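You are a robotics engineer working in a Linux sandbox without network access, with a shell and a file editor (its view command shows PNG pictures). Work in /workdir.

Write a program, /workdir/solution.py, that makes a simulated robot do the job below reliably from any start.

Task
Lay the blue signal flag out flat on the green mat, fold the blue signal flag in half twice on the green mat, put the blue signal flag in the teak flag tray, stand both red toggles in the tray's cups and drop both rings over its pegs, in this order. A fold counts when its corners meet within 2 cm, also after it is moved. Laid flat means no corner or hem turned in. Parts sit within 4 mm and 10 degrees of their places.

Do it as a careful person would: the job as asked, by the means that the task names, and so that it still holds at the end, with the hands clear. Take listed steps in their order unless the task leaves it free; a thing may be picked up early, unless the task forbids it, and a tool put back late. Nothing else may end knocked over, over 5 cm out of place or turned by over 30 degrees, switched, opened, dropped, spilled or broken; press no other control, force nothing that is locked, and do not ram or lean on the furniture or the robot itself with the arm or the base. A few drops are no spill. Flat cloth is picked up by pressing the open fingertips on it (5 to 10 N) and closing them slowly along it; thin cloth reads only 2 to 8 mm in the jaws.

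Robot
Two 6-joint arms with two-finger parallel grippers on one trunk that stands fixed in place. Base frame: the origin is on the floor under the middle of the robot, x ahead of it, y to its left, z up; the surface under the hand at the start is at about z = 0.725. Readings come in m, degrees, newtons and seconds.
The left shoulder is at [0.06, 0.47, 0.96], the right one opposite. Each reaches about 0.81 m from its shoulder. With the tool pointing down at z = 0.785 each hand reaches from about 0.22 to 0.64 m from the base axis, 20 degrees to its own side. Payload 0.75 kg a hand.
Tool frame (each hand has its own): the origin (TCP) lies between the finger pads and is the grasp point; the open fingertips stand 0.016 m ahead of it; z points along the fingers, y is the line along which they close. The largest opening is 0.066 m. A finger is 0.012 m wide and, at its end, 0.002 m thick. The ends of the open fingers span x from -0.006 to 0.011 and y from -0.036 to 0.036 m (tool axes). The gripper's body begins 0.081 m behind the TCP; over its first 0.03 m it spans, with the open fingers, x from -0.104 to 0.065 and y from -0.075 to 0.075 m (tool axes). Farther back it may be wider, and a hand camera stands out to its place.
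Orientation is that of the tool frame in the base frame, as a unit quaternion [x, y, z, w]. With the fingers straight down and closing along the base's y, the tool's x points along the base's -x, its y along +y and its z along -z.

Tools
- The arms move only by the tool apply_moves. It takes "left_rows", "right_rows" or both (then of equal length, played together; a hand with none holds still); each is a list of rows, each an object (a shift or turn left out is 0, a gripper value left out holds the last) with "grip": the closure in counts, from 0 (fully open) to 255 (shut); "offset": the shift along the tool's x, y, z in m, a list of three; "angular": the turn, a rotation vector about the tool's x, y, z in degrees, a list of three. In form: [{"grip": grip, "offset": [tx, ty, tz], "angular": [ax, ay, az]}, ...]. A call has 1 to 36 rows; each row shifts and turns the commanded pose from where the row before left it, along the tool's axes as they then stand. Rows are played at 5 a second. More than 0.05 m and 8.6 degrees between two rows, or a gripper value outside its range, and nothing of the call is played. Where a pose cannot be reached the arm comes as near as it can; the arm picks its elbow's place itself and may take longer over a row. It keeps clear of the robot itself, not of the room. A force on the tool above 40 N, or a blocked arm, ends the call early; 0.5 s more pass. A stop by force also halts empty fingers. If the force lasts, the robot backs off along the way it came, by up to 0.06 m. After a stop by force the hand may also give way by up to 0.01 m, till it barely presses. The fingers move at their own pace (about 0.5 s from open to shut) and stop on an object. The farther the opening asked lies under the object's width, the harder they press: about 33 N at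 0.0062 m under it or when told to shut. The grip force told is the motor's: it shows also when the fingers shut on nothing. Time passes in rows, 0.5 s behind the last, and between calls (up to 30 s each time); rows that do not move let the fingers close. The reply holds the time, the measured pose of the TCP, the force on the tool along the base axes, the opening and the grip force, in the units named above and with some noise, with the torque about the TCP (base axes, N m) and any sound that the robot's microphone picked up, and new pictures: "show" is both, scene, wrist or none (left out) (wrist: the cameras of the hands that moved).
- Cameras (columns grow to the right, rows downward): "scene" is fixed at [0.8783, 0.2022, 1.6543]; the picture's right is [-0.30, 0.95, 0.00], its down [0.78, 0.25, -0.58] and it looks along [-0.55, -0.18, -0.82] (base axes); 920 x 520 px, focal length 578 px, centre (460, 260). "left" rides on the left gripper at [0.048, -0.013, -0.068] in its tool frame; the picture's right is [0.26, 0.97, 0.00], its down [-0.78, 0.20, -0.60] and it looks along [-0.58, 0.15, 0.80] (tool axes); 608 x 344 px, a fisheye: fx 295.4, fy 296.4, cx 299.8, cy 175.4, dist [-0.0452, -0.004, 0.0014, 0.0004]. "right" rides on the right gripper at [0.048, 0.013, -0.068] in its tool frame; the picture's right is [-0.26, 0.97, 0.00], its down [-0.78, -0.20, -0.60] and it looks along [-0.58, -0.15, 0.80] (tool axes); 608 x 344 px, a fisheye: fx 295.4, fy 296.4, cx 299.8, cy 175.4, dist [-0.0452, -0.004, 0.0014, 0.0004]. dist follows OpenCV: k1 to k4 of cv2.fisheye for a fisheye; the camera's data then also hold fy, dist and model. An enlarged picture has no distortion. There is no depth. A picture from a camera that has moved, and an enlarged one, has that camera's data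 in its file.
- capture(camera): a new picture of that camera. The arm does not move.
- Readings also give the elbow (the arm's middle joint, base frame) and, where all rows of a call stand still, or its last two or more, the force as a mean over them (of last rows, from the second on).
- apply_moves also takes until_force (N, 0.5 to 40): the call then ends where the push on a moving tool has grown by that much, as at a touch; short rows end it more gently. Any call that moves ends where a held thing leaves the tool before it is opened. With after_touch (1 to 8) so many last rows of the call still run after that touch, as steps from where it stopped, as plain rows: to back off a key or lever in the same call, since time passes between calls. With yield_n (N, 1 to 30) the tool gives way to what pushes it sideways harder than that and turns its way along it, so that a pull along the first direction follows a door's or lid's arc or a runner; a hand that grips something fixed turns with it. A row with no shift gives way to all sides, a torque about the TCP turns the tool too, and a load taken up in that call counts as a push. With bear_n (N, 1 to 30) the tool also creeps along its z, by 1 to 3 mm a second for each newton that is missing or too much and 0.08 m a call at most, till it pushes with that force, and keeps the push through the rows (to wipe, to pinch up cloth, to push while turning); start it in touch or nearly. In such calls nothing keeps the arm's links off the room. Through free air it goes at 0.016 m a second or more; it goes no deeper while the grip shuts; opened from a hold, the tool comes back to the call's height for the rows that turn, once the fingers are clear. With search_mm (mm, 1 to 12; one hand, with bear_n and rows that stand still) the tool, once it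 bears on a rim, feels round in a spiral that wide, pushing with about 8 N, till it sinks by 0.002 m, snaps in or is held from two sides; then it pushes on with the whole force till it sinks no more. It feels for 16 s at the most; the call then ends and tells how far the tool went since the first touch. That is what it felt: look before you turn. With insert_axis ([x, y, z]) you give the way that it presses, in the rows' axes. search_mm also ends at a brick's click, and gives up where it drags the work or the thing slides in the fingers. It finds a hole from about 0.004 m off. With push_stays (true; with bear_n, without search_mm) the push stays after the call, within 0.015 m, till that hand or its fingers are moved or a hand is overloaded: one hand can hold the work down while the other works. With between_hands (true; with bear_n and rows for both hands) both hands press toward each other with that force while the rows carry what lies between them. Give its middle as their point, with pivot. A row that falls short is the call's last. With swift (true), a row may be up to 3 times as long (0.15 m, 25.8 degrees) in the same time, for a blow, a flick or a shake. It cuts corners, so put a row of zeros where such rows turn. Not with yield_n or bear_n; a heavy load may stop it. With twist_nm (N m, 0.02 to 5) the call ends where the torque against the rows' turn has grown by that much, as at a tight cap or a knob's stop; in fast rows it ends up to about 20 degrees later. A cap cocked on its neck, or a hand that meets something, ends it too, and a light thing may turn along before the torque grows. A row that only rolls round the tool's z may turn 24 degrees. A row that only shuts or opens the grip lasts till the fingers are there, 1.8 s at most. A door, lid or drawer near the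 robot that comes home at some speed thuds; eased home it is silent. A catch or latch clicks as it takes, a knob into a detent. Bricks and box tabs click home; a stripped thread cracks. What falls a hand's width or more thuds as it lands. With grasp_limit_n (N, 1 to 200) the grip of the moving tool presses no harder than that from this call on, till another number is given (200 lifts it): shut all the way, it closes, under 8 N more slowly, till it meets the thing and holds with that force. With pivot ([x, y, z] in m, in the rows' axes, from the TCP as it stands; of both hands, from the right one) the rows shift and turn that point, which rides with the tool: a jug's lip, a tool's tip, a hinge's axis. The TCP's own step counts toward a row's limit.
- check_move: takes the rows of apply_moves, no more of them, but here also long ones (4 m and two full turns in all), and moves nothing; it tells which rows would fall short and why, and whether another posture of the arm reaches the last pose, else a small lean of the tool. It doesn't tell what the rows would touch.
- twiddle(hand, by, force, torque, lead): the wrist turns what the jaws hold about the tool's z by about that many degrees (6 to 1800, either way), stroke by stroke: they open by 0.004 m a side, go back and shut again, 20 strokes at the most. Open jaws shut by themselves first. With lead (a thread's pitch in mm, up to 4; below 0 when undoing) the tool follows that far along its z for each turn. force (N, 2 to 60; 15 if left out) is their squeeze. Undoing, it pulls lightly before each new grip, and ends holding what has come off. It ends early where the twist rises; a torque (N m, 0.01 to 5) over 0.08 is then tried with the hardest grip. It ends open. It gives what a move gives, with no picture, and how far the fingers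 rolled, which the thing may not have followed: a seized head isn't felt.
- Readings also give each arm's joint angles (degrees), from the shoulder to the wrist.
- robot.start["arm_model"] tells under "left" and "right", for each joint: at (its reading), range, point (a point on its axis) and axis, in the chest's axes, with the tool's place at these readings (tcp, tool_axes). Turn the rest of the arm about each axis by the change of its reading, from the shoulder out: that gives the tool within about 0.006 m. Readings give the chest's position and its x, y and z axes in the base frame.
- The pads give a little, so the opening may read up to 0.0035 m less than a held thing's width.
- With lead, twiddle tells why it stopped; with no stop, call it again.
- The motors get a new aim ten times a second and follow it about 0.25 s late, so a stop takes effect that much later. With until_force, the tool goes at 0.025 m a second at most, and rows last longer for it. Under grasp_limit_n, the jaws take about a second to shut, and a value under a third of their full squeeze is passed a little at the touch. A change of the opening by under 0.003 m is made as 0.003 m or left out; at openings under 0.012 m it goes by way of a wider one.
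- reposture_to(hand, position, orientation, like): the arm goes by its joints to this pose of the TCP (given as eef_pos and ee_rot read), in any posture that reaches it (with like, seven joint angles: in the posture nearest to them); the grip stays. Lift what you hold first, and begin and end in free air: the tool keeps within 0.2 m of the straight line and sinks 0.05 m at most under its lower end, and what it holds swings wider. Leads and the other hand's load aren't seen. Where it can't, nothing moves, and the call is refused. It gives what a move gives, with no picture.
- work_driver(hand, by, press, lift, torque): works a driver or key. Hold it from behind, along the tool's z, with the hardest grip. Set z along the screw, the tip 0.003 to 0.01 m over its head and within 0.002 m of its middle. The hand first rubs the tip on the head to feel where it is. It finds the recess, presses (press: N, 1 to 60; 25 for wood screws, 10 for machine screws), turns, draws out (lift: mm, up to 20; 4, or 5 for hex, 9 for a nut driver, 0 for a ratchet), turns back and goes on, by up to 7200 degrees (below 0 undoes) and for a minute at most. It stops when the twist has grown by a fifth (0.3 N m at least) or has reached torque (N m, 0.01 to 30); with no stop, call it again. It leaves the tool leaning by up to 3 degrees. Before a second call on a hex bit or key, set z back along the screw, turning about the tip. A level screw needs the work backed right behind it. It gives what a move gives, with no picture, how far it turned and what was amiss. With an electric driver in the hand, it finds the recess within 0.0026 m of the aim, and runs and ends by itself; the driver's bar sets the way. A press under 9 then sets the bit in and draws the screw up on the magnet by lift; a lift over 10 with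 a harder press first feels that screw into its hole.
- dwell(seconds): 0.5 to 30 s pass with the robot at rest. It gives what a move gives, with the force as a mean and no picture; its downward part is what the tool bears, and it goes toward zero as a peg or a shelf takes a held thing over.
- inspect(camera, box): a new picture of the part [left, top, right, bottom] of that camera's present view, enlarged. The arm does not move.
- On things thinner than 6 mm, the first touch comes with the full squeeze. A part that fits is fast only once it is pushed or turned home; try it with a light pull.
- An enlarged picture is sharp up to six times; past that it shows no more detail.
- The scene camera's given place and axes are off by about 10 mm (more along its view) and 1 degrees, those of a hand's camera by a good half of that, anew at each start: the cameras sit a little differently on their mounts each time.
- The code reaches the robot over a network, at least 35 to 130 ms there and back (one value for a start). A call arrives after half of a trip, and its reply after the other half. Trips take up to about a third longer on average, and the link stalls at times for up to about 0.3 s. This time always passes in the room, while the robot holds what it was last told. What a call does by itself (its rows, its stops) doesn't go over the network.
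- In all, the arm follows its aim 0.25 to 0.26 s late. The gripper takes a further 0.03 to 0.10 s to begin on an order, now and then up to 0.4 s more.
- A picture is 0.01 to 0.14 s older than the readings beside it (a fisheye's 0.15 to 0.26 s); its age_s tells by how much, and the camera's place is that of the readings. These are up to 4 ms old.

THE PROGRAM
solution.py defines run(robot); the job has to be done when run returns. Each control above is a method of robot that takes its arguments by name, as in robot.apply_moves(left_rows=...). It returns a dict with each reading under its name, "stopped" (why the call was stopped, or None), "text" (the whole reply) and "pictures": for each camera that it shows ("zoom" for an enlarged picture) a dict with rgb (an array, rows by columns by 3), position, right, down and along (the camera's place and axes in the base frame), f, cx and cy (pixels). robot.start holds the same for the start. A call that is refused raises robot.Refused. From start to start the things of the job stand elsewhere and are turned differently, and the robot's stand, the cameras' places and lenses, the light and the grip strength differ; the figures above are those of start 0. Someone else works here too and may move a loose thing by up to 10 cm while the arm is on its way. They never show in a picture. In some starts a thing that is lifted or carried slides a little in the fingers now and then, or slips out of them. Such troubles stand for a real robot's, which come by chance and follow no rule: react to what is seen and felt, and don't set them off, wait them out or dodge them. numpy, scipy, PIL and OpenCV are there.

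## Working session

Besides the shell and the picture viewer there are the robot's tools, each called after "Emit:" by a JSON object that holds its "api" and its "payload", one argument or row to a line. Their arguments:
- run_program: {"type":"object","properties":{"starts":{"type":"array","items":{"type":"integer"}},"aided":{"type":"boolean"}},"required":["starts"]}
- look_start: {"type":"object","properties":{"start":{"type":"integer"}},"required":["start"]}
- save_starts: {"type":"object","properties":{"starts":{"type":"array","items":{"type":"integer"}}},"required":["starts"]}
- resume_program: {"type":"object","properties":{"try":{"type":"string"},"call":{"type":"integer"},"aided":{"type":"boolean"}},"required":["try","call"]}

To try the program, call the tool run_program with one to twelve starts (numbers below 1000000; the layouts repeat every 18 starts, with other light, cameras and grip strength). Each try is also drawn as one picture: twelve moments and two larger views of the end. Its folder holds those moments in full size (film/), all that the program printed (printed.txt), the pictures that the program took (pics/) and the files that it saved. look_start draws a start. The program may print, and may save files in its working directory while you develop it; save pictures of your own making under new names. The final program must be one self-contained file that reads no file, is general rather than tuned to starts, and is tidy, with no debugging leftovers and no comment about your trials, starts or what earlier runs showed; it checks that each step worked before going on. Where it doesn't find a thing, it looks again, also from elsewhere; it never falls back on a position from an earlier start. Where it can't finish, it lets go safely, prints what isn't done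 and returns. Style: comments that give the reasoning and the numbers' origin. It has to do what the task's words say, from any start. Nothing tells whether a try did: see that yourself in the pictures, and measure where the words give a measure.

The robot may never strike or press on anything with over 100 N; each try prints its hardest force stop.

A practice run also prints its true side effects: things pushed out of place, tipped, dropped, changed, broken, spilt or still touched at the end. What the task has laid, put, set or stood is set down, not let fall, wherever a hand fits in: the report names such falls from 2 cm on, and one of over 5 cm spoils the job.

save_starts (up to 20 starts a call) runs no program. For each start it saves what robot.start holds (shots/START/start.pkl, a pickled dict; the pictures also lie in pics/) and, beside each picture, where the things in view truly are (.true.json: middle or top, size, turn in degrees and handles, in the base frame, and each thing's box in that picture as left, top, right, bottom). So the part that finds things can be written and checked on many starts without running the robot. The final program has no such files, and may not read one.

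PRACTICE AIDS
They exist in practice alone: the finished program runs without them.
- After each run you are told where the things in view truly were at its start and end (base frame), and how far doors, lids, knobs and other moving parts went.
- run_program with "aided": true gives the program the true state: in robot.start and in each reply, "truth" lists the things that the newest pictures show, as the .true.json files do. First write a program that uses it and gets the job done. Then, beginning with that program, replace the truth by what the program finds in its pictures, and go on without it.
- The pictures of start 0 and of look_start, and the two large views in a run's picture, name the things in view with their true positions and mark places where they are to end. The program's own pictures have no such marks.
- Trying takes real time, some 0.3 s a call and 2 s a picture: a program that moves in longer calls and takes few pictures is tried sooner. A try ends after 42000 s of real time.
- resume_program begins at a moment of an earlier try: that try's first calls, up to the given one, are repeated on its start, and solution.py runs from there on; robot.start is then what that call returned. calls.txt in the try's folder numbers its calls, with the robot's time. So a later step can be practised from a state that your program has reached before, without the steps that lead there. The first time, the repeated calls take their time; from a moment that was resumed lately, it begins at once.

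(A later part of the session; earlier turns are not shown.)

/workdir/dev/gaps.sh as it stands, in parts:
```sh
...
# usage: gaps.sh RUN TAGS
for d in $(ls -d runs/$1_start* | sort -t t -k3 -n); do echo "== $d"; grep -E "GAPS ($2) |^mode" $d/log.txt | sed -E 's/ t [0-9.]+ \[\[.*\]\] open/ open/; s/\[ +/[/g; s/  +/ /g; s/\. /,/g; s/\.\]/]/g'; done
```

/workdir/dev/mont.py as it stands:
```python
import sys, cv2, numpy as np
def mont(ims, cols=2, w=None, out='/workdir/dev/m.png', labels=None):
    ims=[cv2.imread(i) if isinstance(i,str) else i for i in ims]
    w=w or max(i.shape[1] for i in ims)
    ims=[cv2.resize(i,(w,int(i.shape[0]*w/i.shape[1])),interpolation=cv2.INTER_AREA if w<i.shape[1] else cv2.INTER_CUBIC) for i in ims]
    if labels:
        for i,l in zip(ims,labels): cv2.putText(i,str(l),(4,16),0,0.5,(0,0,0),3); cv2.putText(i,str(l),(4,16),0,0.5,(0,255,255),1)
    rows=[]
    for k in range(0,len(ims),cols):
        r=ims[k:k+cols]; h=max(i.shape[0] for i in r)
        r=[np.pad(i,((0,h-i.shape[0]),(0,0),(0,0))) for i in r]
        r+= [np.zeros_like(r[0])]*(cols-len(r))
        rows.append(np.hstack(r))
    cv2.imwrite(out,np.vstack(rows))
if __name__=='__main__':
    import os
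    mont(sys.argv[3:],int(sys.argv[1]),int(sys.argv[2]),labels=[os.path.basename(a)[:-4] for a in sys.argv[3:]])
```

```bash
cd /workdir; for s in 0 36 108 180; do echo "== $s"; grep -E "^(shut|bear)|REL|GAPS shut " runs/010_start$s/log.txt | sed -E 's/ +/ /g; s/\[ /[/g; s/\. / /g; s/\.\]/]/g' | cut -c1-170 | sed -n 3,14p; done
```

```text
== 0
bear l t40.0 tip [0.4199 0.1683 0.7266] err [2.9 -1.6 0.1] F [0.6 1.6 9.7] w 0.0659 0.1 
bear r t40.0 tip [0.4228 -0.1548 0.7263] err [1.8 0.4 -0.1] F [-3.4 -1.1 9.2] w 0.0659 0.1 
shut l t48.2 tip [0.4192 0.1679 0.7264] err [0 0 0] F [-1 1.2 9.8] w 0.0017 26.7 
shut r t48.2 tip [0.4229 -0.1543 0.7261] err [0 0 0] F [-1.7 -2 11.9] w 0.0019 33.1 
 GAPS shut t 48.2 [[0.296, 0.197, 0.725], [0.299, -0.178, 0.74], [0.516, -0.184, 0.725], [0.522, 0.19, 0.738]] open 0.78 top 0.755 | 03 [226 -7 13] 12 [217 -6 -15] 01 [3 
 REL hang x0.482 h153,152 back [-21 -27 -3 20] across [191 -169 -188 173] z [38 37 48 48] 
 REL A x0.449 h108,107 back [-19 -13 6 24] across [191 -174 -186 174] z [1 0 4 3] 
 REL A x0.390 h73,74 back [60 34 66 75] across [192 -155 -189 158] z [2 2 0 37] 
 REL L1 A x0.292 h16,15 back [96 73 100 106] across [194 -153 -188 181] z [4 0 6 17] 
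 REL hang x0.535 h149,150 back [-10 -21 -10 17] across [192 -155 -188 175] z [37 65 47 43] 
 REL C x0.528 h108,108 back [-9 -21 -2 13] across [193 -158 -188 181] z [1 20 5 2] 
 REL C x0.436 h102,100 back [32 9 36 54] across [194 -157 -189 179] z [1 10 3 8] 
== 36
bear l t44.9 tip [0.427 0.1745 0.7272] err [4.1 -1.5 0.7] F [-2.8 1.9 10.4] w 0.0661 0.1 
bear r t44.9 tip [0.4199 -0.1559 0.7267] err [0.6 0.1 0.2] F [-0.5 -0.4 14.1] w 0.0658 0.1 
shut l t48.5 tip [0.4269 0.1737 0.7268] err [0 0 0] F [-4.8 2.4 6.4] w 0.0 24.8 
shut r t48.5 tip [0.4201 -0.1553 0.7266] err [0 0 0] F [-1.4 -0.5 16.8] w 0.0017 32.1 
 GAPS shut t 48.5 [[0.31, 0.199, 0.725], [0.302, -0.177, 0.736], [0.513, -0.201, 0.725], [0.569, 0.165, 0.749]] open 0.84 top 0.76 | 03 [259 -34 24] 12 [211 -24 -11] 01 [
 REL hang x0.536 h152,152 back [-228 36 67 22] across [12 -206 -220 89] z [9 54 88 23] 
 REL E x0.527 h114,116 back [-229 20 58 29] across [30 -210 -228 96] z [3 13 47 21] 
 REL E x0.463 h102,104 back [-165 48 77 93] across [37 -214 -233 95] z [0 18 75 19] 
 REL E x0.406 h100,99 back [-105 69 68 159] across [71 -210 -242 75] z [0 28 85 21] 
 REL L1 E x0.291 h14,17 back [24 86 36 270] across [104 -214 -252 7] z [12 0 0 27] 
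 REL hang x0.538 h153,151 back [-223 40 39 17] across [-32 -214 -243 71] z [10 69 105 23] 
 REL L1 Btf x0.292 h11,16 back [14 73 16 260] across [65 -223 -261 -26] z [0 0 0 30] 
== 108
bear l t48.8 tip [0.4212 0.1564 0.7262] err [2.6 -2 -0.2] F [-1.6 2.6 14.7] w 0.066 0.1 
bear r t48.8 tip [0.4221 -0.1595 0.7262] err [3.5 2.1 -0.3] F [-0.5 -1.1 7.9] w 0.066 0.1 
shut l t51.5 tip [0.4203 0.1548 0.7261] err [0 0 0] F [-0.3 0.5 13.8] w 0.0015 28.0 
shut r t51.5 tip [0.4218 -0.1595 0.7259] err [0 0 0] F [-1.5 -0.8 8.4] w 0.0 23.0 
 GAPS shut t 51.5 [[0.297, 0.191, 0.725], [0.296, -0.182, 0.745], [0.574, -0.176, 0.725], [0.534, 0.196, 0.74]] open 0.9 top 0.751 | 03 [237 5 15] 12 [278 6 -20] 01 [-1 -
 REL hang x0.535 h153,150 back [13 -233 10 34] across [215 1 -137 197] z [44 22 13 38] 
 REL E x0.526 h115,113 back [-3 -231 20 0] across [200 -12 -140 203] z [3 18 7 6] 
 REL E x0.465 h102,107 back [49 -174 87 44] across [191 -23 -129 212] z [0 14 0 2] 
 REL E x0.405 h98,100 back [61 -111 161 48] across [189 -35 -97 212] z [0 19 10 0] 
 REL L1 E x0.293 h17,15 back [107 -3 271 92] across [207 -56 -24 237] z [2 24 25 6] 
 REL hang x0.535 h148,153 back [15 -211 -8 36] across [215 88 -100 220] z [41 22 14 51] 
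 REL L1 Btf x0.293 h16,11 back [92 -8 267 82] across [232 -14 -1 247] z [1 25 25 5] 
== 180
bear l t39.1 tip [0.4242 0.1679 0.7259] err [1.7 -0.2 -0.5] F [-1.8 1.4 8.7] w 0.0656 0.1 
bear r t39.1 tip [0.4207 -0.1578 0.7263] err [1.8 1.6 -0.2] F [-2.1 -1.9 7.6] w 0.0659 0.1 
shut l t51.5 tip [0.424 0.1672 0.7257] err [0 0 0] F [1 0.7 11.6] w 0.0019 24.2 
shut r t51.5 tip [0.421 -0.1578 0.7259] err [0 0 0] F [-2.4 -0.3 10.5] w 0.0 8.0 
 GAPS shut t 51.5 [[0.302, 0.193, 0.725], [0.298, -0.182, 0.739], [0.566, -0.178, 0.725], [0.532, 0.194, 0.74]] open 0.86 top 0.751 | 03 [230 1 15] 12 [268 4 -14] 01 [-4 
 REL hang x0.537 h152,153 back [23 -233 1 27] across [235 2 -136 191] z [54 11 0 52] 
 REL E x0.525 h115,115 back [15 -222 13 34] across [210 -3 -139 165] z [4 10 0 7] 
 REL E x0.464 h105,104 back [39 -161 83 73] across [215 -13 -129 181] z [1 12 0 18] 
 REL E x0.406 h100,100 back [36 -106 158 70] across [224 -43 -99 198] z [2 13 0 18] 
 REL L1 E x0.292 h16,16 back [90 5 271 94] across [241 -64 -27 213] z [2 14 14 31] 
 REL hang x0.537 h153,150 back [28 -210 4 30] across [238 62 -100 196] z [60 15 0 59] 
 REL L1 Btf x0.291 h13,13 back [88 10 273 93] across [245 -41 5 204] z [1 18 7 44] 
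```

```bash
cd /workdir; ls runs/010_start0 runs/010_start72; python3 dev/mont.py 3 640 runs/010_start0/s0[1-5]*.jpg runs/010_start72/s0[1-4]*.jpg
```

```text
runs/010_start0:
cal.pkl
calls.txt
film
film.png
log.txt
pics
printed.txt
s01_flat.jpg
s02_L1A.jpg
s03_L1C.jpg
s04_L1B.jpg
s05_fold1.jpg
s06_L2Ct.jpg
s07_L2Dt.jpg
s08_L2Bt.jpg
s09_fold2.jpg
s10_fold2r.jpg
solution.py
views.pkl

runs/010_start72:
cal.pkl
calls.txt
film
film.png
log.txt
pics
printed.txt
s01_flat.jpg
s02_L1A.jpg
s03_L1C.jpg
s04_L1B.jpg
s05_fold1.jpg
s06_L2Bt.jpg
s07_L2Et.jpg
s08_L2Ct.jpg
s09_fold2.jpg
s10_fold2r.jpg
solution.py
views.pkl
```

View /workdir/dev/m.png

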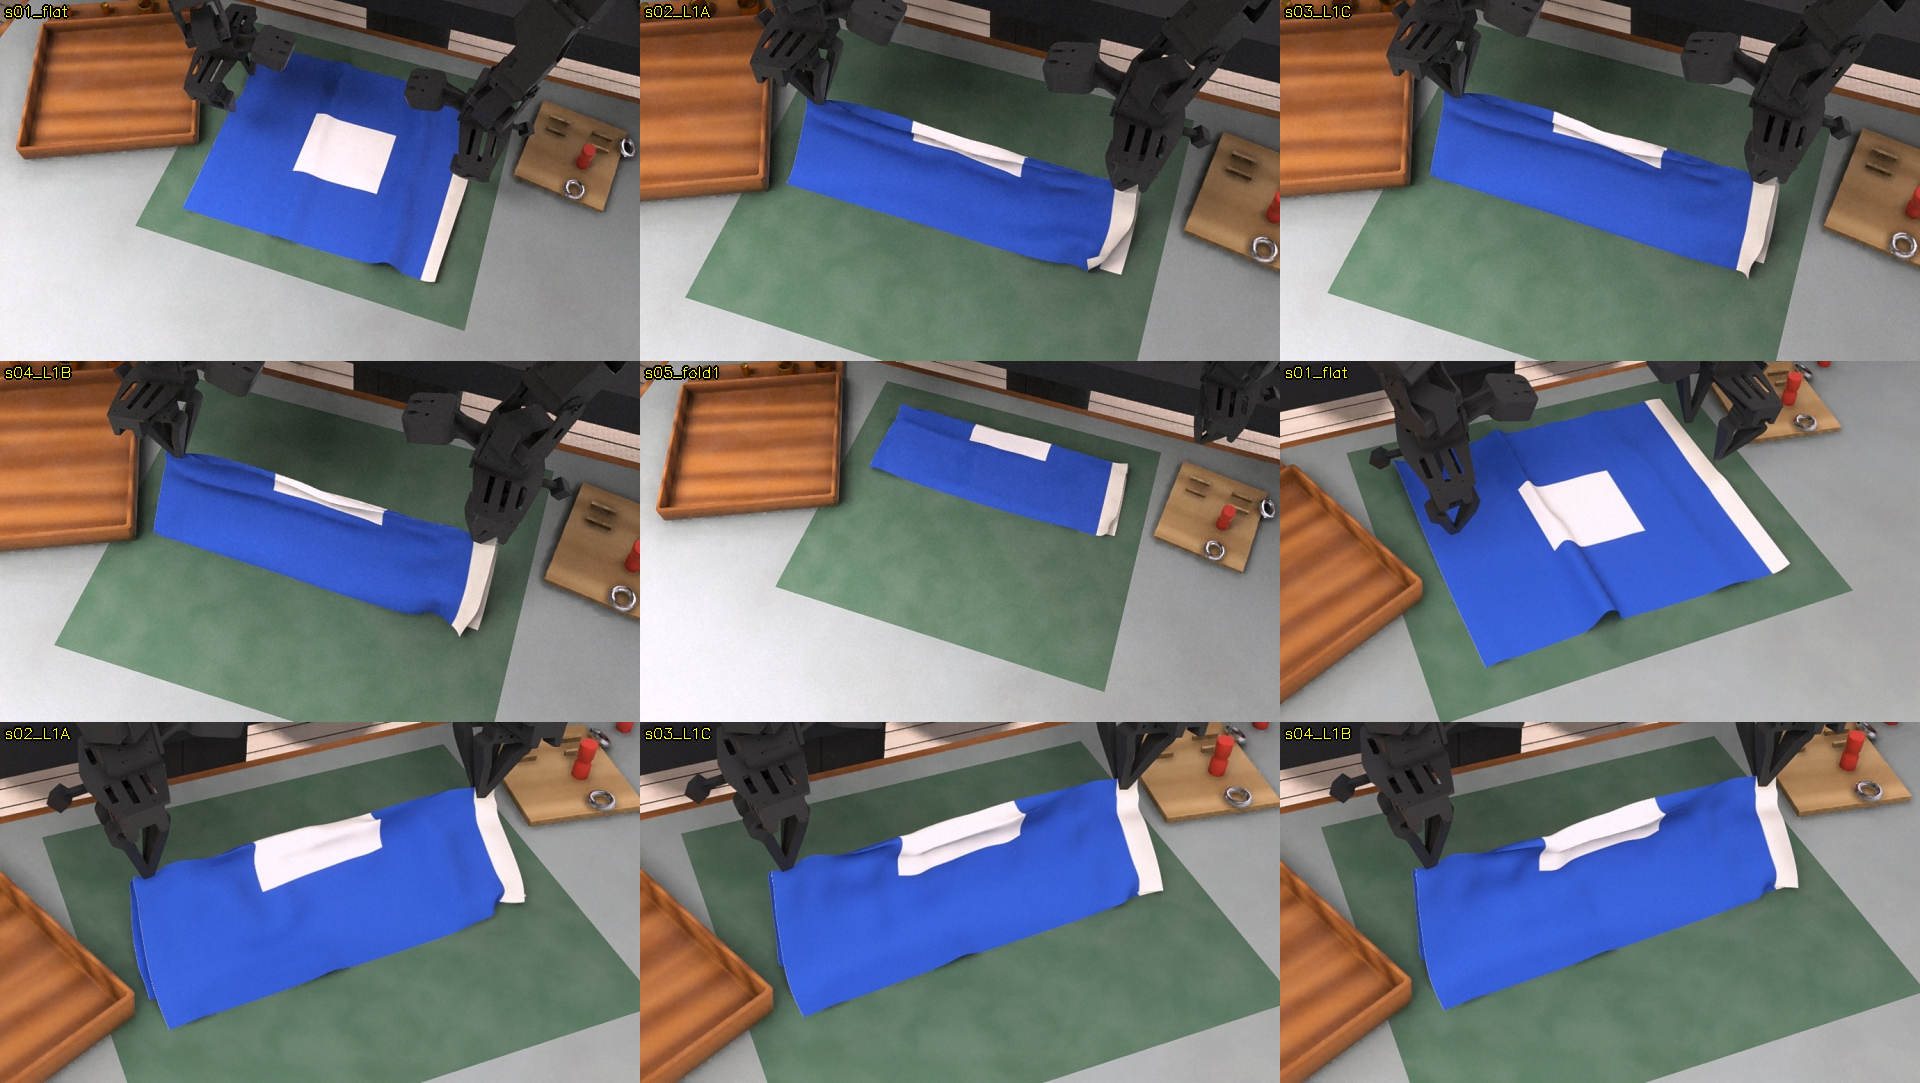

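```bash
cd /workdir; for s in 126 144 162 198; do echo "== $s"; sed -n '/pinch2 r/,$p' runs/010_start$s/log.txt | grep -E "^(shut|bear|touch)|felt|REL (hang|L2)" | sed -E 's/ +/ /g; s/\[ /[/g; s/\. / /g; s/\.\]/]/g; s/np.float64//g' | cut -c1-200 | head -$([ $s -lt 150 ] && echo 12 || echo 18) ; done; for s in 18 90; do echo "== $s"; sed -n '/pinch2 r/,$p' runs/010_start$s/log.txt | grep -E "^(shut)|REL" | sed -E 's/ +/ /g; s/\[ /[/g; s/\. / /g; s/\.\]/]/g; s/np.float64//g' | cut -c1-200 | head -12; done
```

```text
== 126
touch r t101.0 tip [0.381 0.0062 0.7494] err [4.7 2 24.4] F [2 4 -1] w 0.0656 0.0 
touch l t101.0 tip [0.2753 0.0001 0.7947] err [3 -5.7 66.1] F [-0.2 2.6 -7.3] w 0.066 0.1 
 felt [(-3.6), (-8.6)] [9, 9]
 felt [(-3.2), (-6.5)] [(14.4), (14.4)]
 felt [(-3.0), (-5.7)] [(14.4), (14.4)]
 felt [(-2.3), (-6.8)] [(14.4), (14.4)]
bear r t105.5 tip [0.3787 -0.007 0.7533] err [2.5 -11.1 28.3] F [4.4 6.1 -0.3] w 0.0656 0.1 
bear l t105.5 tip [0.2738 -0.0006 0.7975] err [1.6 -6.4 68.9] F [0.2 -1 -4.8] w 0.066 0.1 
shut l t108.5 tip [0.2733 -0.0016 0.7985] err [0 0 0] F [1.8 -5.8 -5.5] w 0.0 25.5 
shut r t108.5 tip [0.378 -0.0086 0.7543] err [0 0 0] F [3.7 4.3 0.5] w 0.0 25.7 
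 REL hang x0.540 h181,178 back [-118 -173 -168 -123] across [193 -180 -178 191] z [13 4 4 11] 
 REL L2 Bt x0.298 h17,17 back [128 69 74 123] across [196 -176 -174 195] z [14 3 4 11] 
== 144
touch r t99.8 tip [0.3917 0.0098 0.7613] err [14.5 2.7 36.3] F [1.7 0.6 4.5] w 0.0659 0.1 
touch l t99.8 tip [0.2731 0.0047 0.8083] err [-0.1 -2.4 79.8] F [0.6 0.2 -21.9] w 0.0659 0.1 
 felt [(-2.0), (-4.7)] [9, 9]
 felt [(-1.3), (-0.7)] [(14.4), (14.4)]
 felt [(-0.3), (0.3)] [(14.4), (14.4)]
 felt [(-0.5), (0.6)] [(14.4), (14.4)]
bear r t104.8 tip [0.3931 -0.0008 0.771 ] err [15.9 -8 46 ] F [0.8 1.6 1.5] w 0.0659 0.0 
bear l t104.8 tip [0.2464 0.0229 0.8345] err [-26.8 15.9 105.9] F [1 -1.8 2.6] w 0.0659 0.2 
shut l t106.8 tip [0.2461 0.0231 0.834 ] err [0 0 0] F [0.8 -1.1 2.2] w 0.0 20.3 
shut r t106.8 tip [0.3921 -0.0024 0.7669] err [0 0 0] F [-3.4 -5.2 1.1] w 0.0 20.4 
 REL hang x0.535 h173,178 back [-108 -182 -166 -117] across [194 -157 -164 203] z [5 0 8 16] 
 REL L2 Dt x0.295 h17,18 back [128 66 81 118] across [190 -163 -169 199] z [5 0 8 16] 
== 162
touch r t102.3 tip [0.3945 0.0141 0.7263] err [0.1 0.3 1.3] F [-5.5 -7.1 1 ] w 0.066 0.0 
touch l t102.3 tip [0.2913 0.0149 0.7329] err [0.8 -3.1 4.3] F [-1.2 5.2 2.5] w 0.066 0.3 
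 felt [(14.9), (6.2)] [9, 9]
 felt [(8.1), (11.9)] [(6.1), (10.4)]
bear r t104.7 tip [0.3954 0.0149 0.7246] err [1 1.1 -0.4] F [-3.3 -3.9 10.1] w 0.066 0.1 
bear l t104.7 tip [0.2898 0.0154 0.7288] err [-0.7 -2.7 0.2] F [1.1 0.1 13.9] w 0.066 0.1 
shut l t108.6 tip [0.2891 0.0152 0.7287] err [0 0 0] F [0 2.2 14 ] w 0.002 25.8 
shut r t108.6 tip [0.3959 0.0147 0.7244] err [0 0 0] F [3.9 5 15.4] w 0.002 26.8 
 REL hang x0.540 h181,181 back [12 0 -30 26] across [-63 -36 -80 -50] z [47 47 40 48] 
 REL L2 Ct x0.297 h17,18 back [130 126 106 136] across [-67 -25 -74 -49] z [10 2 0 17] 
 REL hang x0.541 h185,181 back [23 12 -16 36] across [-59 -22 -67 -44] z [51 51 59 51] 
 REL L2 Dt x0.296 h16,18 back [125 124 107 132] across [-65 -26 -74 -45] z [17 8 0 25] 
 REL hang x0.540 h186,174 back [17 1 -29 36] across [-52 -14 -57 -33] z [44 46 56 44] 
 REL L2 Btf x0.295 h13,13 back [126 125 108 133] across [-61 -25 -73 -42] z [16 8 0 23] 
 REL hang x0.539 h186,178 back [14 5 -26 31] across [-55 -18 -62 -37] z [48 50 59 47] 
 REL L2 Bt x0.298 h18,19 back [128 125 107 134] across [-61 -24 -73 -42] z [16 7 0 22] 
== 198
touch r t106.8 tip [0.3897 0.0087 0.731 ] err [0.7 0.9 6 ] F [2.5 2.1 2.1] w 0.0655 0.1 
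touch l t106.8 tip [0.2851 0.0109 0.7293] err [0 0.4 0.7] F [-1.2 2.7 5.9] w 0.0658 0.3 
 felt [(10.7), (18.5)] [9, 9]
 felt [(12.2), (10.7)] [(8.2), (5.4)]
bear r t109.3 tip [0.3857 0.0025 0.725 ] err [-3.3 -5.3 0 ] F [4.6 6 14.2] w 0.0655 0.1 
bear l t109.3 tip [0.2844 0.0109 0.7288] err [-0.7 0.5 0.2] F [-1.6 3.9 12.7] w 0.0658 0.1 
shut l t112.8 tip [0.2857 0.0115 0.7289] err [0 0 0] F [-1.6 3.5 14.1] w 0.0018 28.1 
shut r t112.8 tip [0.3839 0.0012 0.7249] err [0 0 0] F [-2.3 -4 11.8] w 0.0019 28.1 
 REL hang x0.541 h182,184 back [-2 3 -30 35] across [-60 -74 -93 -67] z [34 46 37 46] 
 REL L2 Dt x0.295 h20,16 back [138 129 33 137] across [-59 -57 -91 -63] z [25 11 0 26] 
 REL hang x0.484 h188,179 back [16 10 -44 32] across [-51 -45 -76 -52] z [40 39 41 42] 
 REL L2 At x0.294 h10,19 back [137 130 36 138] across [-62 -52 -97 -62] z [13 0 0 18] 
 REL hang x0.538 h189,178 back [17 7 -43 28] across [-47 -42 -80 -49] z [41 38 46 41] 
 REL L2 Ctf x0.295 h10,10 back [138 134 43 140] across [-60 -49 -95 -60] z [12 0 0 19] 
 REL hang x0.541 h187,185 back [25 10 -35 43] across [-62 -56 -96 -64] z [50 48 57 55] 
 REL L2 Et x0.297 h20,18 back [135 125 36 141] across [-59 -51 -94 -57] z [16 1 0 22] 
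== 18
shut l t108.5 tip [0.38 0.0067 0.7258] err [0 0 0] F [-1 2.3 10.5] w 0.0017 23.8 
shut r t108.5 tip [0.2774 0.0138 0.7294] err [0 0 0] F [0.1 -3.1 13.9] w 0.002 25.0 
 REL hang x0.540 h182,182 back [-4 18 12 -32] across [33 13 69 70] z [0 3 35 27] 
 REL Bt x0.477 h133,135 back [63 96 56 -45] across [24 6 72 32] z [0 0 0 3] 
 REL Bt x0.409 h126,124 back [81 112 68 -39] across [29 13 78 13] z [0 0 0 5] 
 REL L2 Bt x0.297 h17,16 back [158 176 149 49] across [17 3 69 0] z [0 30 0 3] 
 REL hang x0.539 h180,187 back [-11 21 4 -67] across [0 -14 60 26] z [10 7 34 58] 
 REL Et x0.526 h136,147 back [23 56 29 -63] across [17 -4 59 21] z [0 0 0 12] 
 REL Et x0.469 h137,139 back [46 76 43 -51] across [21 2 69 28] z [0 0 0 7] 
 REL Et x0.409 h131,131 back [64 94 53 -39] across [27 8 76 20] z [0 3 0 4] 
 REL L2 Et x0.298 h19,18 back [160 170 148 46] across [15 -5 70 -0] z [0 43 12 0] 
 REL hang x0.484 h178,187 back [-14 22 9 -69] across [-4 -18 57 19] z [9 6 32 71] 
== 90
shut l t108.1 tip [0.3844 0.0057 0.7245] err [0 0 0] F [3.4 -5.1 16.5] w 0.0022 29.1 
shut r t108.1 tip [0.2797 0.0075 0.7291] err [0 0 0] F [0.2 -2.3 9.9] w 0.0019 29.1 
 REL hang x0.539 h178,181 back [-24 -8 16 -43] across [54 93 108 57] z [21 60 54 34] 
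 REL Dt x0.527 h130,131 back [6 -5 29 -32] across [58 84 108 55] z [0 9 6 3] 
 REL Dt x0.439 h115,120 back [46 40 56 31] across [53 87 101 48] z [2 3 0 0] 
 REL Dt x0.399 h110,112 back [78 45 61 41] across [57 94 108 46] z [0 0 0 0] 
 REL L2 Dt x0.296 h19,17 back [151 117 130 120] across [61 99 109 47] z [0 0 8 0] 
 REL hang x0.483 h179,189 back [2 1 23 -14] across [41 75 93 28] z [22 56 50 50] 
 REL At x0.453 h139,141 back [28 19 36 -5] across [54 85 102 41] z [0 18 14 14] 
 REL At x0.395 h111,109 back [82 47 62 47] across [62 90 107 45] z [0 2 1 14] 
 REL L2 At x0.294 h18,11 back [149 120 132 119] across [61 92 103 51] z [0 0 9 0] 
 REL hang x0.540 h181,185 back [2 6 28 -6] across [48 75 94 37] z [25 59 54 57] 
```

```bash
cd /workdir; python3 dev/mont.py 4 480 runs/010_start{0,18,54,72,90,162,198,144}/s*fold2r.jpg; sed -n 1,200p dev/x4.py | cut -c1-220 | head -80
```

```text
V=START//18
def corners(rig,off): return np.c_[np.array(thing(rig.reply,'blue signal flag')[0]['own_corners'])[:,:2]+off,np.full(4,TABLE)]
def gaps(rig,tag):
    f=logflag(rig,tag); C=np.array(f['own_corners'])
    log('   GAPS',tag,'03',((C[3]-C[0])*1000).round(),'12',((C[2]-C[1])*1000).round(),'01',((C[1]-C[0])*1000).round(),'32',((C[2]-C[3])*1000).round())
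def press(rig,G,w,force,z=0.002,hover=0.03):
    up={a:shifted(T,UP*hover) for a,T in G.items()}
    rig.move(up,0.22,jaws={a:w for a in G}); logarm(rig,'above',up)
    dn={a:shifted(T,UP*z) for a,T in G.items()}
    rig.move(dn,0.05,free=False); logarm(rig,'down',dn)
    rig.run({a:[a.joints]*3 for a in G},push={a:-UP*force for a in G}); logarm(rig,'bear',G)
def shut(rig,arms,mode):
    if mode==0:
        w0=arms[0].width
        ws=[0.052,0.04,0.028,0.016]; ws=[w for w in ws if w<w0-0.005]+[0,0]
        rig.play({a:[a.command]*len(ws) for a in arms},{a:[255*(1-w/JAW) for w in ws] for a in arms})
    else:
        rig.play({a:[a.command]*2 for a in arms},{a:[255,255] for a in arms},grasp_limit_n=40)
    logarm(rig,'shut')
def drag(rig,G,force,mu=0.5,speed=0.05):
    P={a:force*(mu*unit((tips_of(T)-tips_of(a.pose))*[1,1,0])-UP) for a,T in G.items()}
    G={a:tips_at(at(tips_of(T),tips_of(a.pose)[2]),T[:3,:3]) for a,T in G.items()}
    rig.move(G,speed,push=P); logarm(rig,'drag',G)
def lay(rig,G,way,length,h,extra,tilt,back,zend,tag):
    "G: pinch poses; way: direction in which the fold edge travels"
    axis=np.cross(UP,way); P={}
    for a,T in G.items():
        p=at(tips_of(T),TABLE); R=T[:3,:3]; P[a]=[]
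        def pose(s,z,t): return tips_at(p+way*s+UP*z,turn(axis*np.radians(t))@R)
        P[a]=[pose(0,0.04,0),pose(0,h,0),pose(-back,h,0)]
        s0=-back+extra
        P[a]+=[pose(s0,length-0.01,0),pose(s0+0.5*length,0.5*length+0.005,tilt*0.6),pose(s0+length+0.005,zend,tilt)]
    rig.move({a:P[a][:2] for a in G},0.08); logarm(rig,'lift',{a:P[a][1] for a in G}); gaps(rig,tag+'top'); snap(rig,tag+'top')
    rig.move({a:P[a][2:4] for a in G},0.08); gaps(rig,tag+'touch')
    rig.move({a:P[a][4:] for a in G},0.08); logarm(rig,'laid',{a:P[a][-1] for a in G}); gaps(rig,tag+'laid')
    rig.hold(list(G),1,jaws={a:0.02 for a in G})
    rig.move({a:[shifted(a.pose,way*0.045+UP*0.02),shifted(a.pose,way*0.05+UP*0.12+[0,a.side*0.05,0])] for a in G},0.12); gaps(rig,tag.upper()); snap(rig,tag)
def run(robot):
    rig=Rig(robot); L,R=rig.arms
    mat=calibrate(rig); save_cal(rig,mat); rig.scene_view=View(robot.start['pictures']['scene'],rig.scene)
    off=mat.place[:2]-thing(robot.start,'green mat')[0]['top'][:2]; log('V',V,'mat',mat.place,off)
    C=corners(rig,off); my=mat.place[1]
    eL=unit(C[3]-C[0]); eR=unit(C[2]-C[1])
    s=[0.12,0.15,0.15][V%3]; F=[5,5,3][V%3]
    pL=C[0]+s*eL+0.012*np.cross(eL,UP); pR=C[1]+s*eR-0.02*np.cross(eR,UP)
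    G={L:tips_at(pL,attitude(bearing(eL)-90,15)),R:tips_at(pR,attitude(bearing(eR)+90,15))}
    rig.move({a:shifted(T,UP*0.08) for a,T in G.items()},0.22)
    press(rig,G,JAW,F)
    W=0.376
    iL=(tips_of(L.pose)-C[0])@np.cross(eL,UP); iR=-(tips_of(R.pose)-C[1])@np.cross(eR,UP); log('insets',iL,iR)
    G={L:tips_at([0.425-0.15+s,my+W/2-iL,TABLE],attitude(-90,15)),R:tips_at([0.425-0.15+s,my-W/2+iR,TABLE],attitude(90,15))}
    drag(rig,G,F); logflag(rig)
    drag(rig,G,F,speed=0.02); logflag(rig)
    G={a:shifted(a.pose,UP*0.06) for a in rig.arms}; rig.move(G); logarm(rig,'up',G); logflag(rig,'FLAT'); snap(rig,'flat')
    # fold 1
    inset,w,h,extra,tilt=[(.02,.066,.14,.03,35),(.05,.066,.14,.03,35),(.08,.066,.14,.03,35),(.02,.05,.15,.03,35),(.05,.05,.15,.03,35),(.08,.05,.15,.03,35),
       (.02,.066,.17,.05,35),(.05,.066,.17,.05,35),(.08,.066,.17,.05,35),(.05,.066,.12,.03,35),(.05,.066,.14,.03,0),(.05,.066,.14,.07,35)][V%12]
    C=corners(rig,off); mL=(C[0]+C[3])/2; mR=(C[1]+C[2])/2; u=unit(mL-mR); way=np.cross(UP,u)
    G={L:tips_at(mL-inset*u,attitude(bearing(-u),10)),R:tips_at(mR+inset*u,attitude(bearing(u),10))}
    if inset>0.06: G={L:tips_at(mL-inset*u,attitude(bearing(-u),25)),R:tips_at(mR+inset*u,attitude(bearing(u),25))}
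    rig.move({a:shifted(T,UP*0.06) for a,T in G.items()},0.22)
    press(rig,G,w,6); shut(rig,[L,R],V%2); gaps(rig,'shut')
    lay(rig,G,way,0.15-w/2,h,extra,tilt,0.06+extra-0.03,0.012,'fold1')
    # fold 2
    F,along,h,extra=[(6,.5,.19,.03),(10,.5,.19,.03),(6,.5,.22,.05),(10,.5,.17,.03)][V%4]
    rig.move({L:frame(attitude(0),[0.3,0.4,0.95])},0.22)
    C=corners(rig,off); mL=(C[0]+C[3])/2; mR=(C[1]+C[2])/2; u=unit(mL-mR); 
    mid=(mL+mR)/2+np.cross(UP,u)*0.143*along
    G={R:tips_at(mid,attitude(bearing(u)-90,10))}
    rig.move({a:shifted(T,UP*0.08) for a,T in G.items()},0.22)
    press(rig,G,JAW,F,z=0.005,hover=0.045); shut(rig,[R],V%2); gaps(rig,'shut2')
    lay(rig,G,-u,0.19-JAW/2,h,extra,35,0.08+extra-0.03,0.016,'fold2')
    rig.move({R:frame(attitude(45,0),[0.33,my-0.13,0.9])},0.22); keep(rig.look(R),'Rtop')
```

View /workdir/dev/m.png

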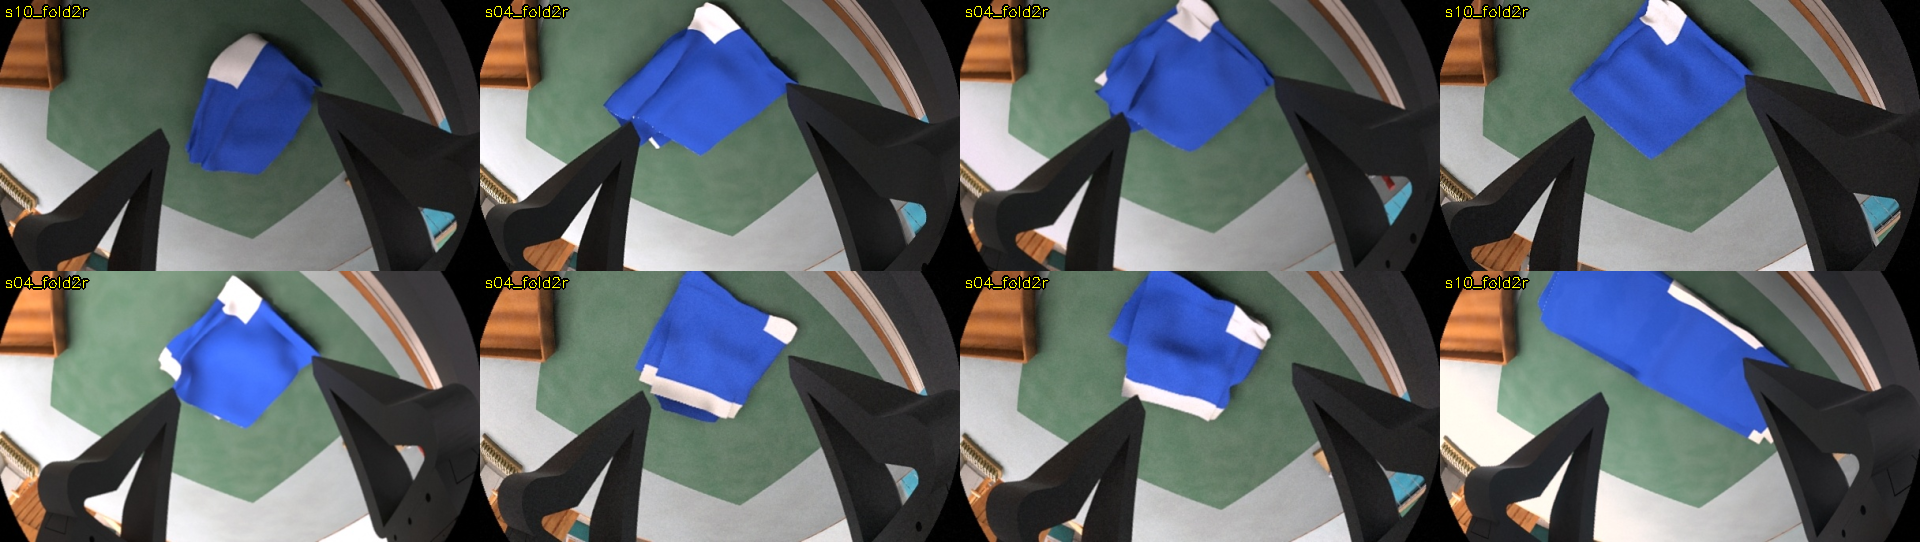

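```bash
cd /workdir; sed -n '/^def run/,$p' dev/x3.py | cut -c1-240; diff <(sed -n '/^def run(/,$p' runs/005_start0/solution.py) <(sed -n '/^def run(/,$p' runs/006_start0/solution.py) | grep '^<' | cut -c1-200 | head -40; for d in $(ls -d runs/006_start* | sort -t t -k3 -n); do echo "== $d $(grep -E '^shut' $d/log.txt | sed -E 's/.* w ([0-9.]+) .*/\1/' | xargs)"; grep -E "GAPS FOLD" $d/log.txt | sed -E 's/\[ +/[/g; s/  +/ /g; s/\. /,/g; s/\.\]/]/g'; done
```

```text
def run(robot):
    rig=Rig(robot); L,R=rig.arms
    mat=calibrate(rig); save_cal(rig,mat); rig.scene_view=View(robot.start['pictures']['scene'],rig.scene)
    off=mat.place[:2]-thing(robot.start,'green mat')[0]['top'][:2]; log('V',V,'mat',mat.place,off)
    C=corners(rig,off); my=mat.place[1]
    eL=unit(C[3]-C[0]); eR=unit(C[2]-C[1])
    pL=C[0]+0.12*eL+0.012*np.cross(eL,UP); pR=C[1]+0.14*eR-0.02*np.cross(eR,UP)
    G={L:tips_at(pL,attitude(bearing(eL)-90,20)),R:tips_at(pR,attitude(bearing(eR)+90,20))}
    rig.move({a:shifted(T,UP*0.08) for a,T in G.items()},0.22)
    press(rig,G,JAW,force=[7,5,9][V%3])
    W=0.38
    dL=np.array([0,my+W/2-0.012-pL[1],0]); dR=np.array([0,my-W/2+0.02-pR[1],0])
    slide(rig,{L:(dL,-np.radians(bearing(eL))),R:(dR,-np.radians(bearing(eR)))},10,bear_n=[7,5,9][V%3]); logarm(rig,'drag'); logflag(rig)
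    for i in range(2):
        slide(rig,{L:(np.array([0,0.006,0]),0),R:(np.array([0,-0.006,0]),0)},2,bear_n=[7,5,9][V%3]); logarm(rig,'drag'); logflag(rig)
    G={a:shifted(a.pose,UP*0.06) for a in rig.arms}; rig.move(G); logarm(rig,'up',G); logflag(rig,'FLAT'); snap(rig,'flat')
    # fold 1
    ang,w,endlean,h=[(0,.03,0,.12),(45,.03,0,.12),(90,.03,0,.12),(0,.02,0,.12),(45,.02,0,.12),(90,.02,0,.12),(0,.045,0,.12),(45,.045,0,.12),(0,.03,35,.12),(45,.03,35,.12),(90,.03,35,.12),(45,.03,35,.08)][V%12]
    C=corners(rig,off); G={};U={};tg={}
    for a,c,n in ((L,C[3],C[0]),(R,C[2],C[1])):
        u=np.array([-np.sin(np.radians(ang)),-a.side*np.cos(np.radians(ang)),0]); U[a]=u
        outer=c+np.array([-0.011,-a.side*0.011,0]); inner=outer+w*u
        G[a]=tips_at(outer+u*w/2,attitude(-a.side*ang,15))
        tg[a]=n+(inner-c)*[-1,1,0]
    rig.move({a:shifted(T,UP*0.06) for a,T in G.items()},0.22)
    press(rig,G,w); keep(rig.look(L),'Lpress')
    slide(rig,{a:(U[a]*w/2,0) for a in G},5,w=0,bear_n=7); logarm(rig,'shut'); logflag(rig); 
    P={}
    for a in G:
        p0=tips_of(a.pose);R0=a.pose[:3,:3];R1=turn([0,-np.radians(endlean),0])@attitude(-a.side*ang,0); P[a]=[]
        for s in np.linspace(0,1,11)[1:]:
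            p=p0+(tg[a]-p0)*(1-np.cos(np.pi*s))/2+UP*(h*np.sin(np.pi*s)+0.014*s)
            P[a].append(tips_at(p,between(frame(R0,p),frame(R1,p),s)[:3,:3]))
    rig.move({a:P[a][:2] for a in G},0.1); logarm(rig,'lift',{a:P[a][1] for a in G}); logflag(rig)
    rig.move({a:P[a][2:5] for a in G},0.1); logflag(rig); snap(rig,'apex')
    rig.move({a:P[a][5:] for a in G},0.1); logarm(rig,'laid',{a:P[a][-1] for a in G}); logflag(rig); keep(rig.look(L),'Llaid')
    rig.hold(list(G),3,jaws={a:0.03 for a in G}); logflag(rig)
    rig.move({a:shifted(a.pose,UP*0.1+[0,a.side*0.03,0]) for a in G}); logflag(rig,'FOLD1'); snap(rig,'fold1')
    # fold 2
    ang,w,along=[(0,.03,.5),(90,.03,.5),(0,.045,.5),(90,.045,.5),(0,.066,.5),(90,.066,.5),(0,.03,.15),(90,.03,.15),(0,.045,.15),(90,.045,.2),(45,.045,.15),(90,.066,.3)][(V*5)%12]
    log('fold2',ang,w,along)
    rig.move({R:frame(attitude(0),[0.3,-0.4,0.95])},0.22)
    C=corners(rig,off); x0=max(C[0][0],C[3][0]); yl=min(C[0][1],C[3][1]); yr=(C[1][1]+C[2][1])/2
    u=np.array([np.sin(np.radians(ang)),-np.cos(np.radians(ang)),0])
    mid=np.array([x0+along*0.145,yl-0.013,TABLE])+np.array([0,u[1]*w/2,0])
    G={L:tips_at(mid,attitude(-ang if ang!=45 else 45,10))}
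    rig.move({a:shifted(T,UP*0.07) for a,T in G.items()},0.22)
    press(rig,G,w,force=8); keep(rig.look(L),'Lpress2')
    slide(rig,{L:(np.array([0,u[1]*w/2,0]),0)},6,w=0,bear_n=8); logarm(rig,'shut',G); logflag(rig)
    p0=tips_of(L.pose);R0=L.pose[:3,:3]; t=np.array([p0[0],yr+(yl-p0[1]),TABLE]); R1=turn([-np.radians(25),0,0])@attitude(-ang if ang!=45 else 45,0); P=[]
    for s in np.linspace(0,1,11)[1:]:
        p=p0+(t-p0)*(1-np.cos(np.pi*s))/2+UP*(0.14*np.sin(np.pi*s)+0.025*s)
        P.append(tips_at(p,between(frame(R0,p),frame(R1,p),s)[:3,:3]))
    rig.move({L:P[:4]},0.1); logflag(rig); snap(rig,'apex2')
    rig.move({L:P[4:]},0.1); logarm(rig,'laid',{L:P[-1]}); logflag(rig)
    rig.hold([L],3,jaws={L:0.03})
    rig.move({L:[shifted(L.pose,UP*0.08),shifted(L.pose,[0,0.2,0.2])]},0.2); logflag(rig,'FOLD2'); snap(rig,'fold2',(0.36,-0.05),0.2)
<     off=mat.place[:2]-thing(robot.start,'green mat')[0]['top'][:2]; log('mat',mat.place,off)
<     C=np.array(logflag(rig)['own_corners'])[:,:2]+off
<     pL=C[0]+0.045*eL+0.013*np.array([eL[1],-eL[0]]); pR=C[1]+0.045*eR-0.015*np.array([eR[1],-eR[0]])
<     P={L:pL,R:pR}; A={L:attitude(bearing(eL)-90),R:attitude(bearing(eR)+90)}
<     G=lambda z,d={L:0,R:0}:{a:tips_at(at(P[a]+d[a],TABLE+z),A[a]) for a in rig.arms}
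<     rig.move(G(0.08)); rig.move(G(0.03),speed=0.1,rest=1); logarm(rig,'above')
<     rig.settle(G(0.025),0.002); logarm(rig,'settled')
<     rig.move(G(0.003),speed=0.04); logarm(rig,'down')
<         rig.play({a:[a.command]*8 for a in rig.arms},bear_n=7); logarm(rig,'bear'); log(rig.reply['text'].split('chest axes')[1][50:])
<     snap(rig,'press',(0.32,0.02),0.2); keep(rig.look(L),'L'); keep(rig.look(R),'R')
<     rig.set_jaws({L:0,R:0},rows=14,rest=2,bear_n=7); logarm(rig,'shut'); logflag(rig)
<     snap(rig,'shut',(0.32,0.02),0.2); keep(rig.look(L),'L'); keep(rig.look(R),'R')
<     for i in range(4):
<         rig.play({a:[shifted(a.command,UP*0.005*(k+1)) for k in range(3)] for a in rig.arms}); logarm(rig,'lift')
<     logflag(rig); snap(rig,'lift'); keep(rig.look(L),'L')
<     for a in rig.arms: a.command=a.told
<     for i in range(6):
<         rig.play({a:[shifted(a.command,np.array([0,a.side*0.004*(k+1),0])) for k in range(3)] for a in rig.arms}); logarm(rig,'pull'); logflag(rig)
<     snap(rig,'pull')
== runs/006_start0 0.0017 0.0 0.0
== runs/006_start18 0.0017 0.0 0.0021
== runs/006_start36 0.0017 0.0012 0.0014
== runs/006_start54 0.0 0.0 0.0
== runs/006_start72 0.0 0.0 0.0
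== runs/006_start90 0.0 0.0 0.0
== runs/006_start108 0.0015 0.0015 0.002
== runs/006_start126 0.0016 0.0008 0.0012
== runs/006_start144 0.0014 0.0 0.0022
== runs/006_start162 0.002 0.0 0.002
== runs/006_start180 0.0 0.0 0.0
== runs/006_start198 0.0016 0.0 0.0013
```

```bash
cd /workdir; ls runs/006_start0; python3 dev/mont.py 4 480 $(for s in 0 18 36 54 72 90 108 126 144 162 180 198; do ls runs/006_start$s/s*fold1.jpg; done)
```

```text
cal.pkl
calls.txt
film
film.png
log.txt
pics
printed.txt
s01_flat.jpg
s02_Lpress.jpg
s03_apex.jpg
s04_Llaid.jpg
s05_fold1.jpg
s06_Lpress2.jpg
s07_apex2.jpg
s08_fold2.jpg
solution.py
```

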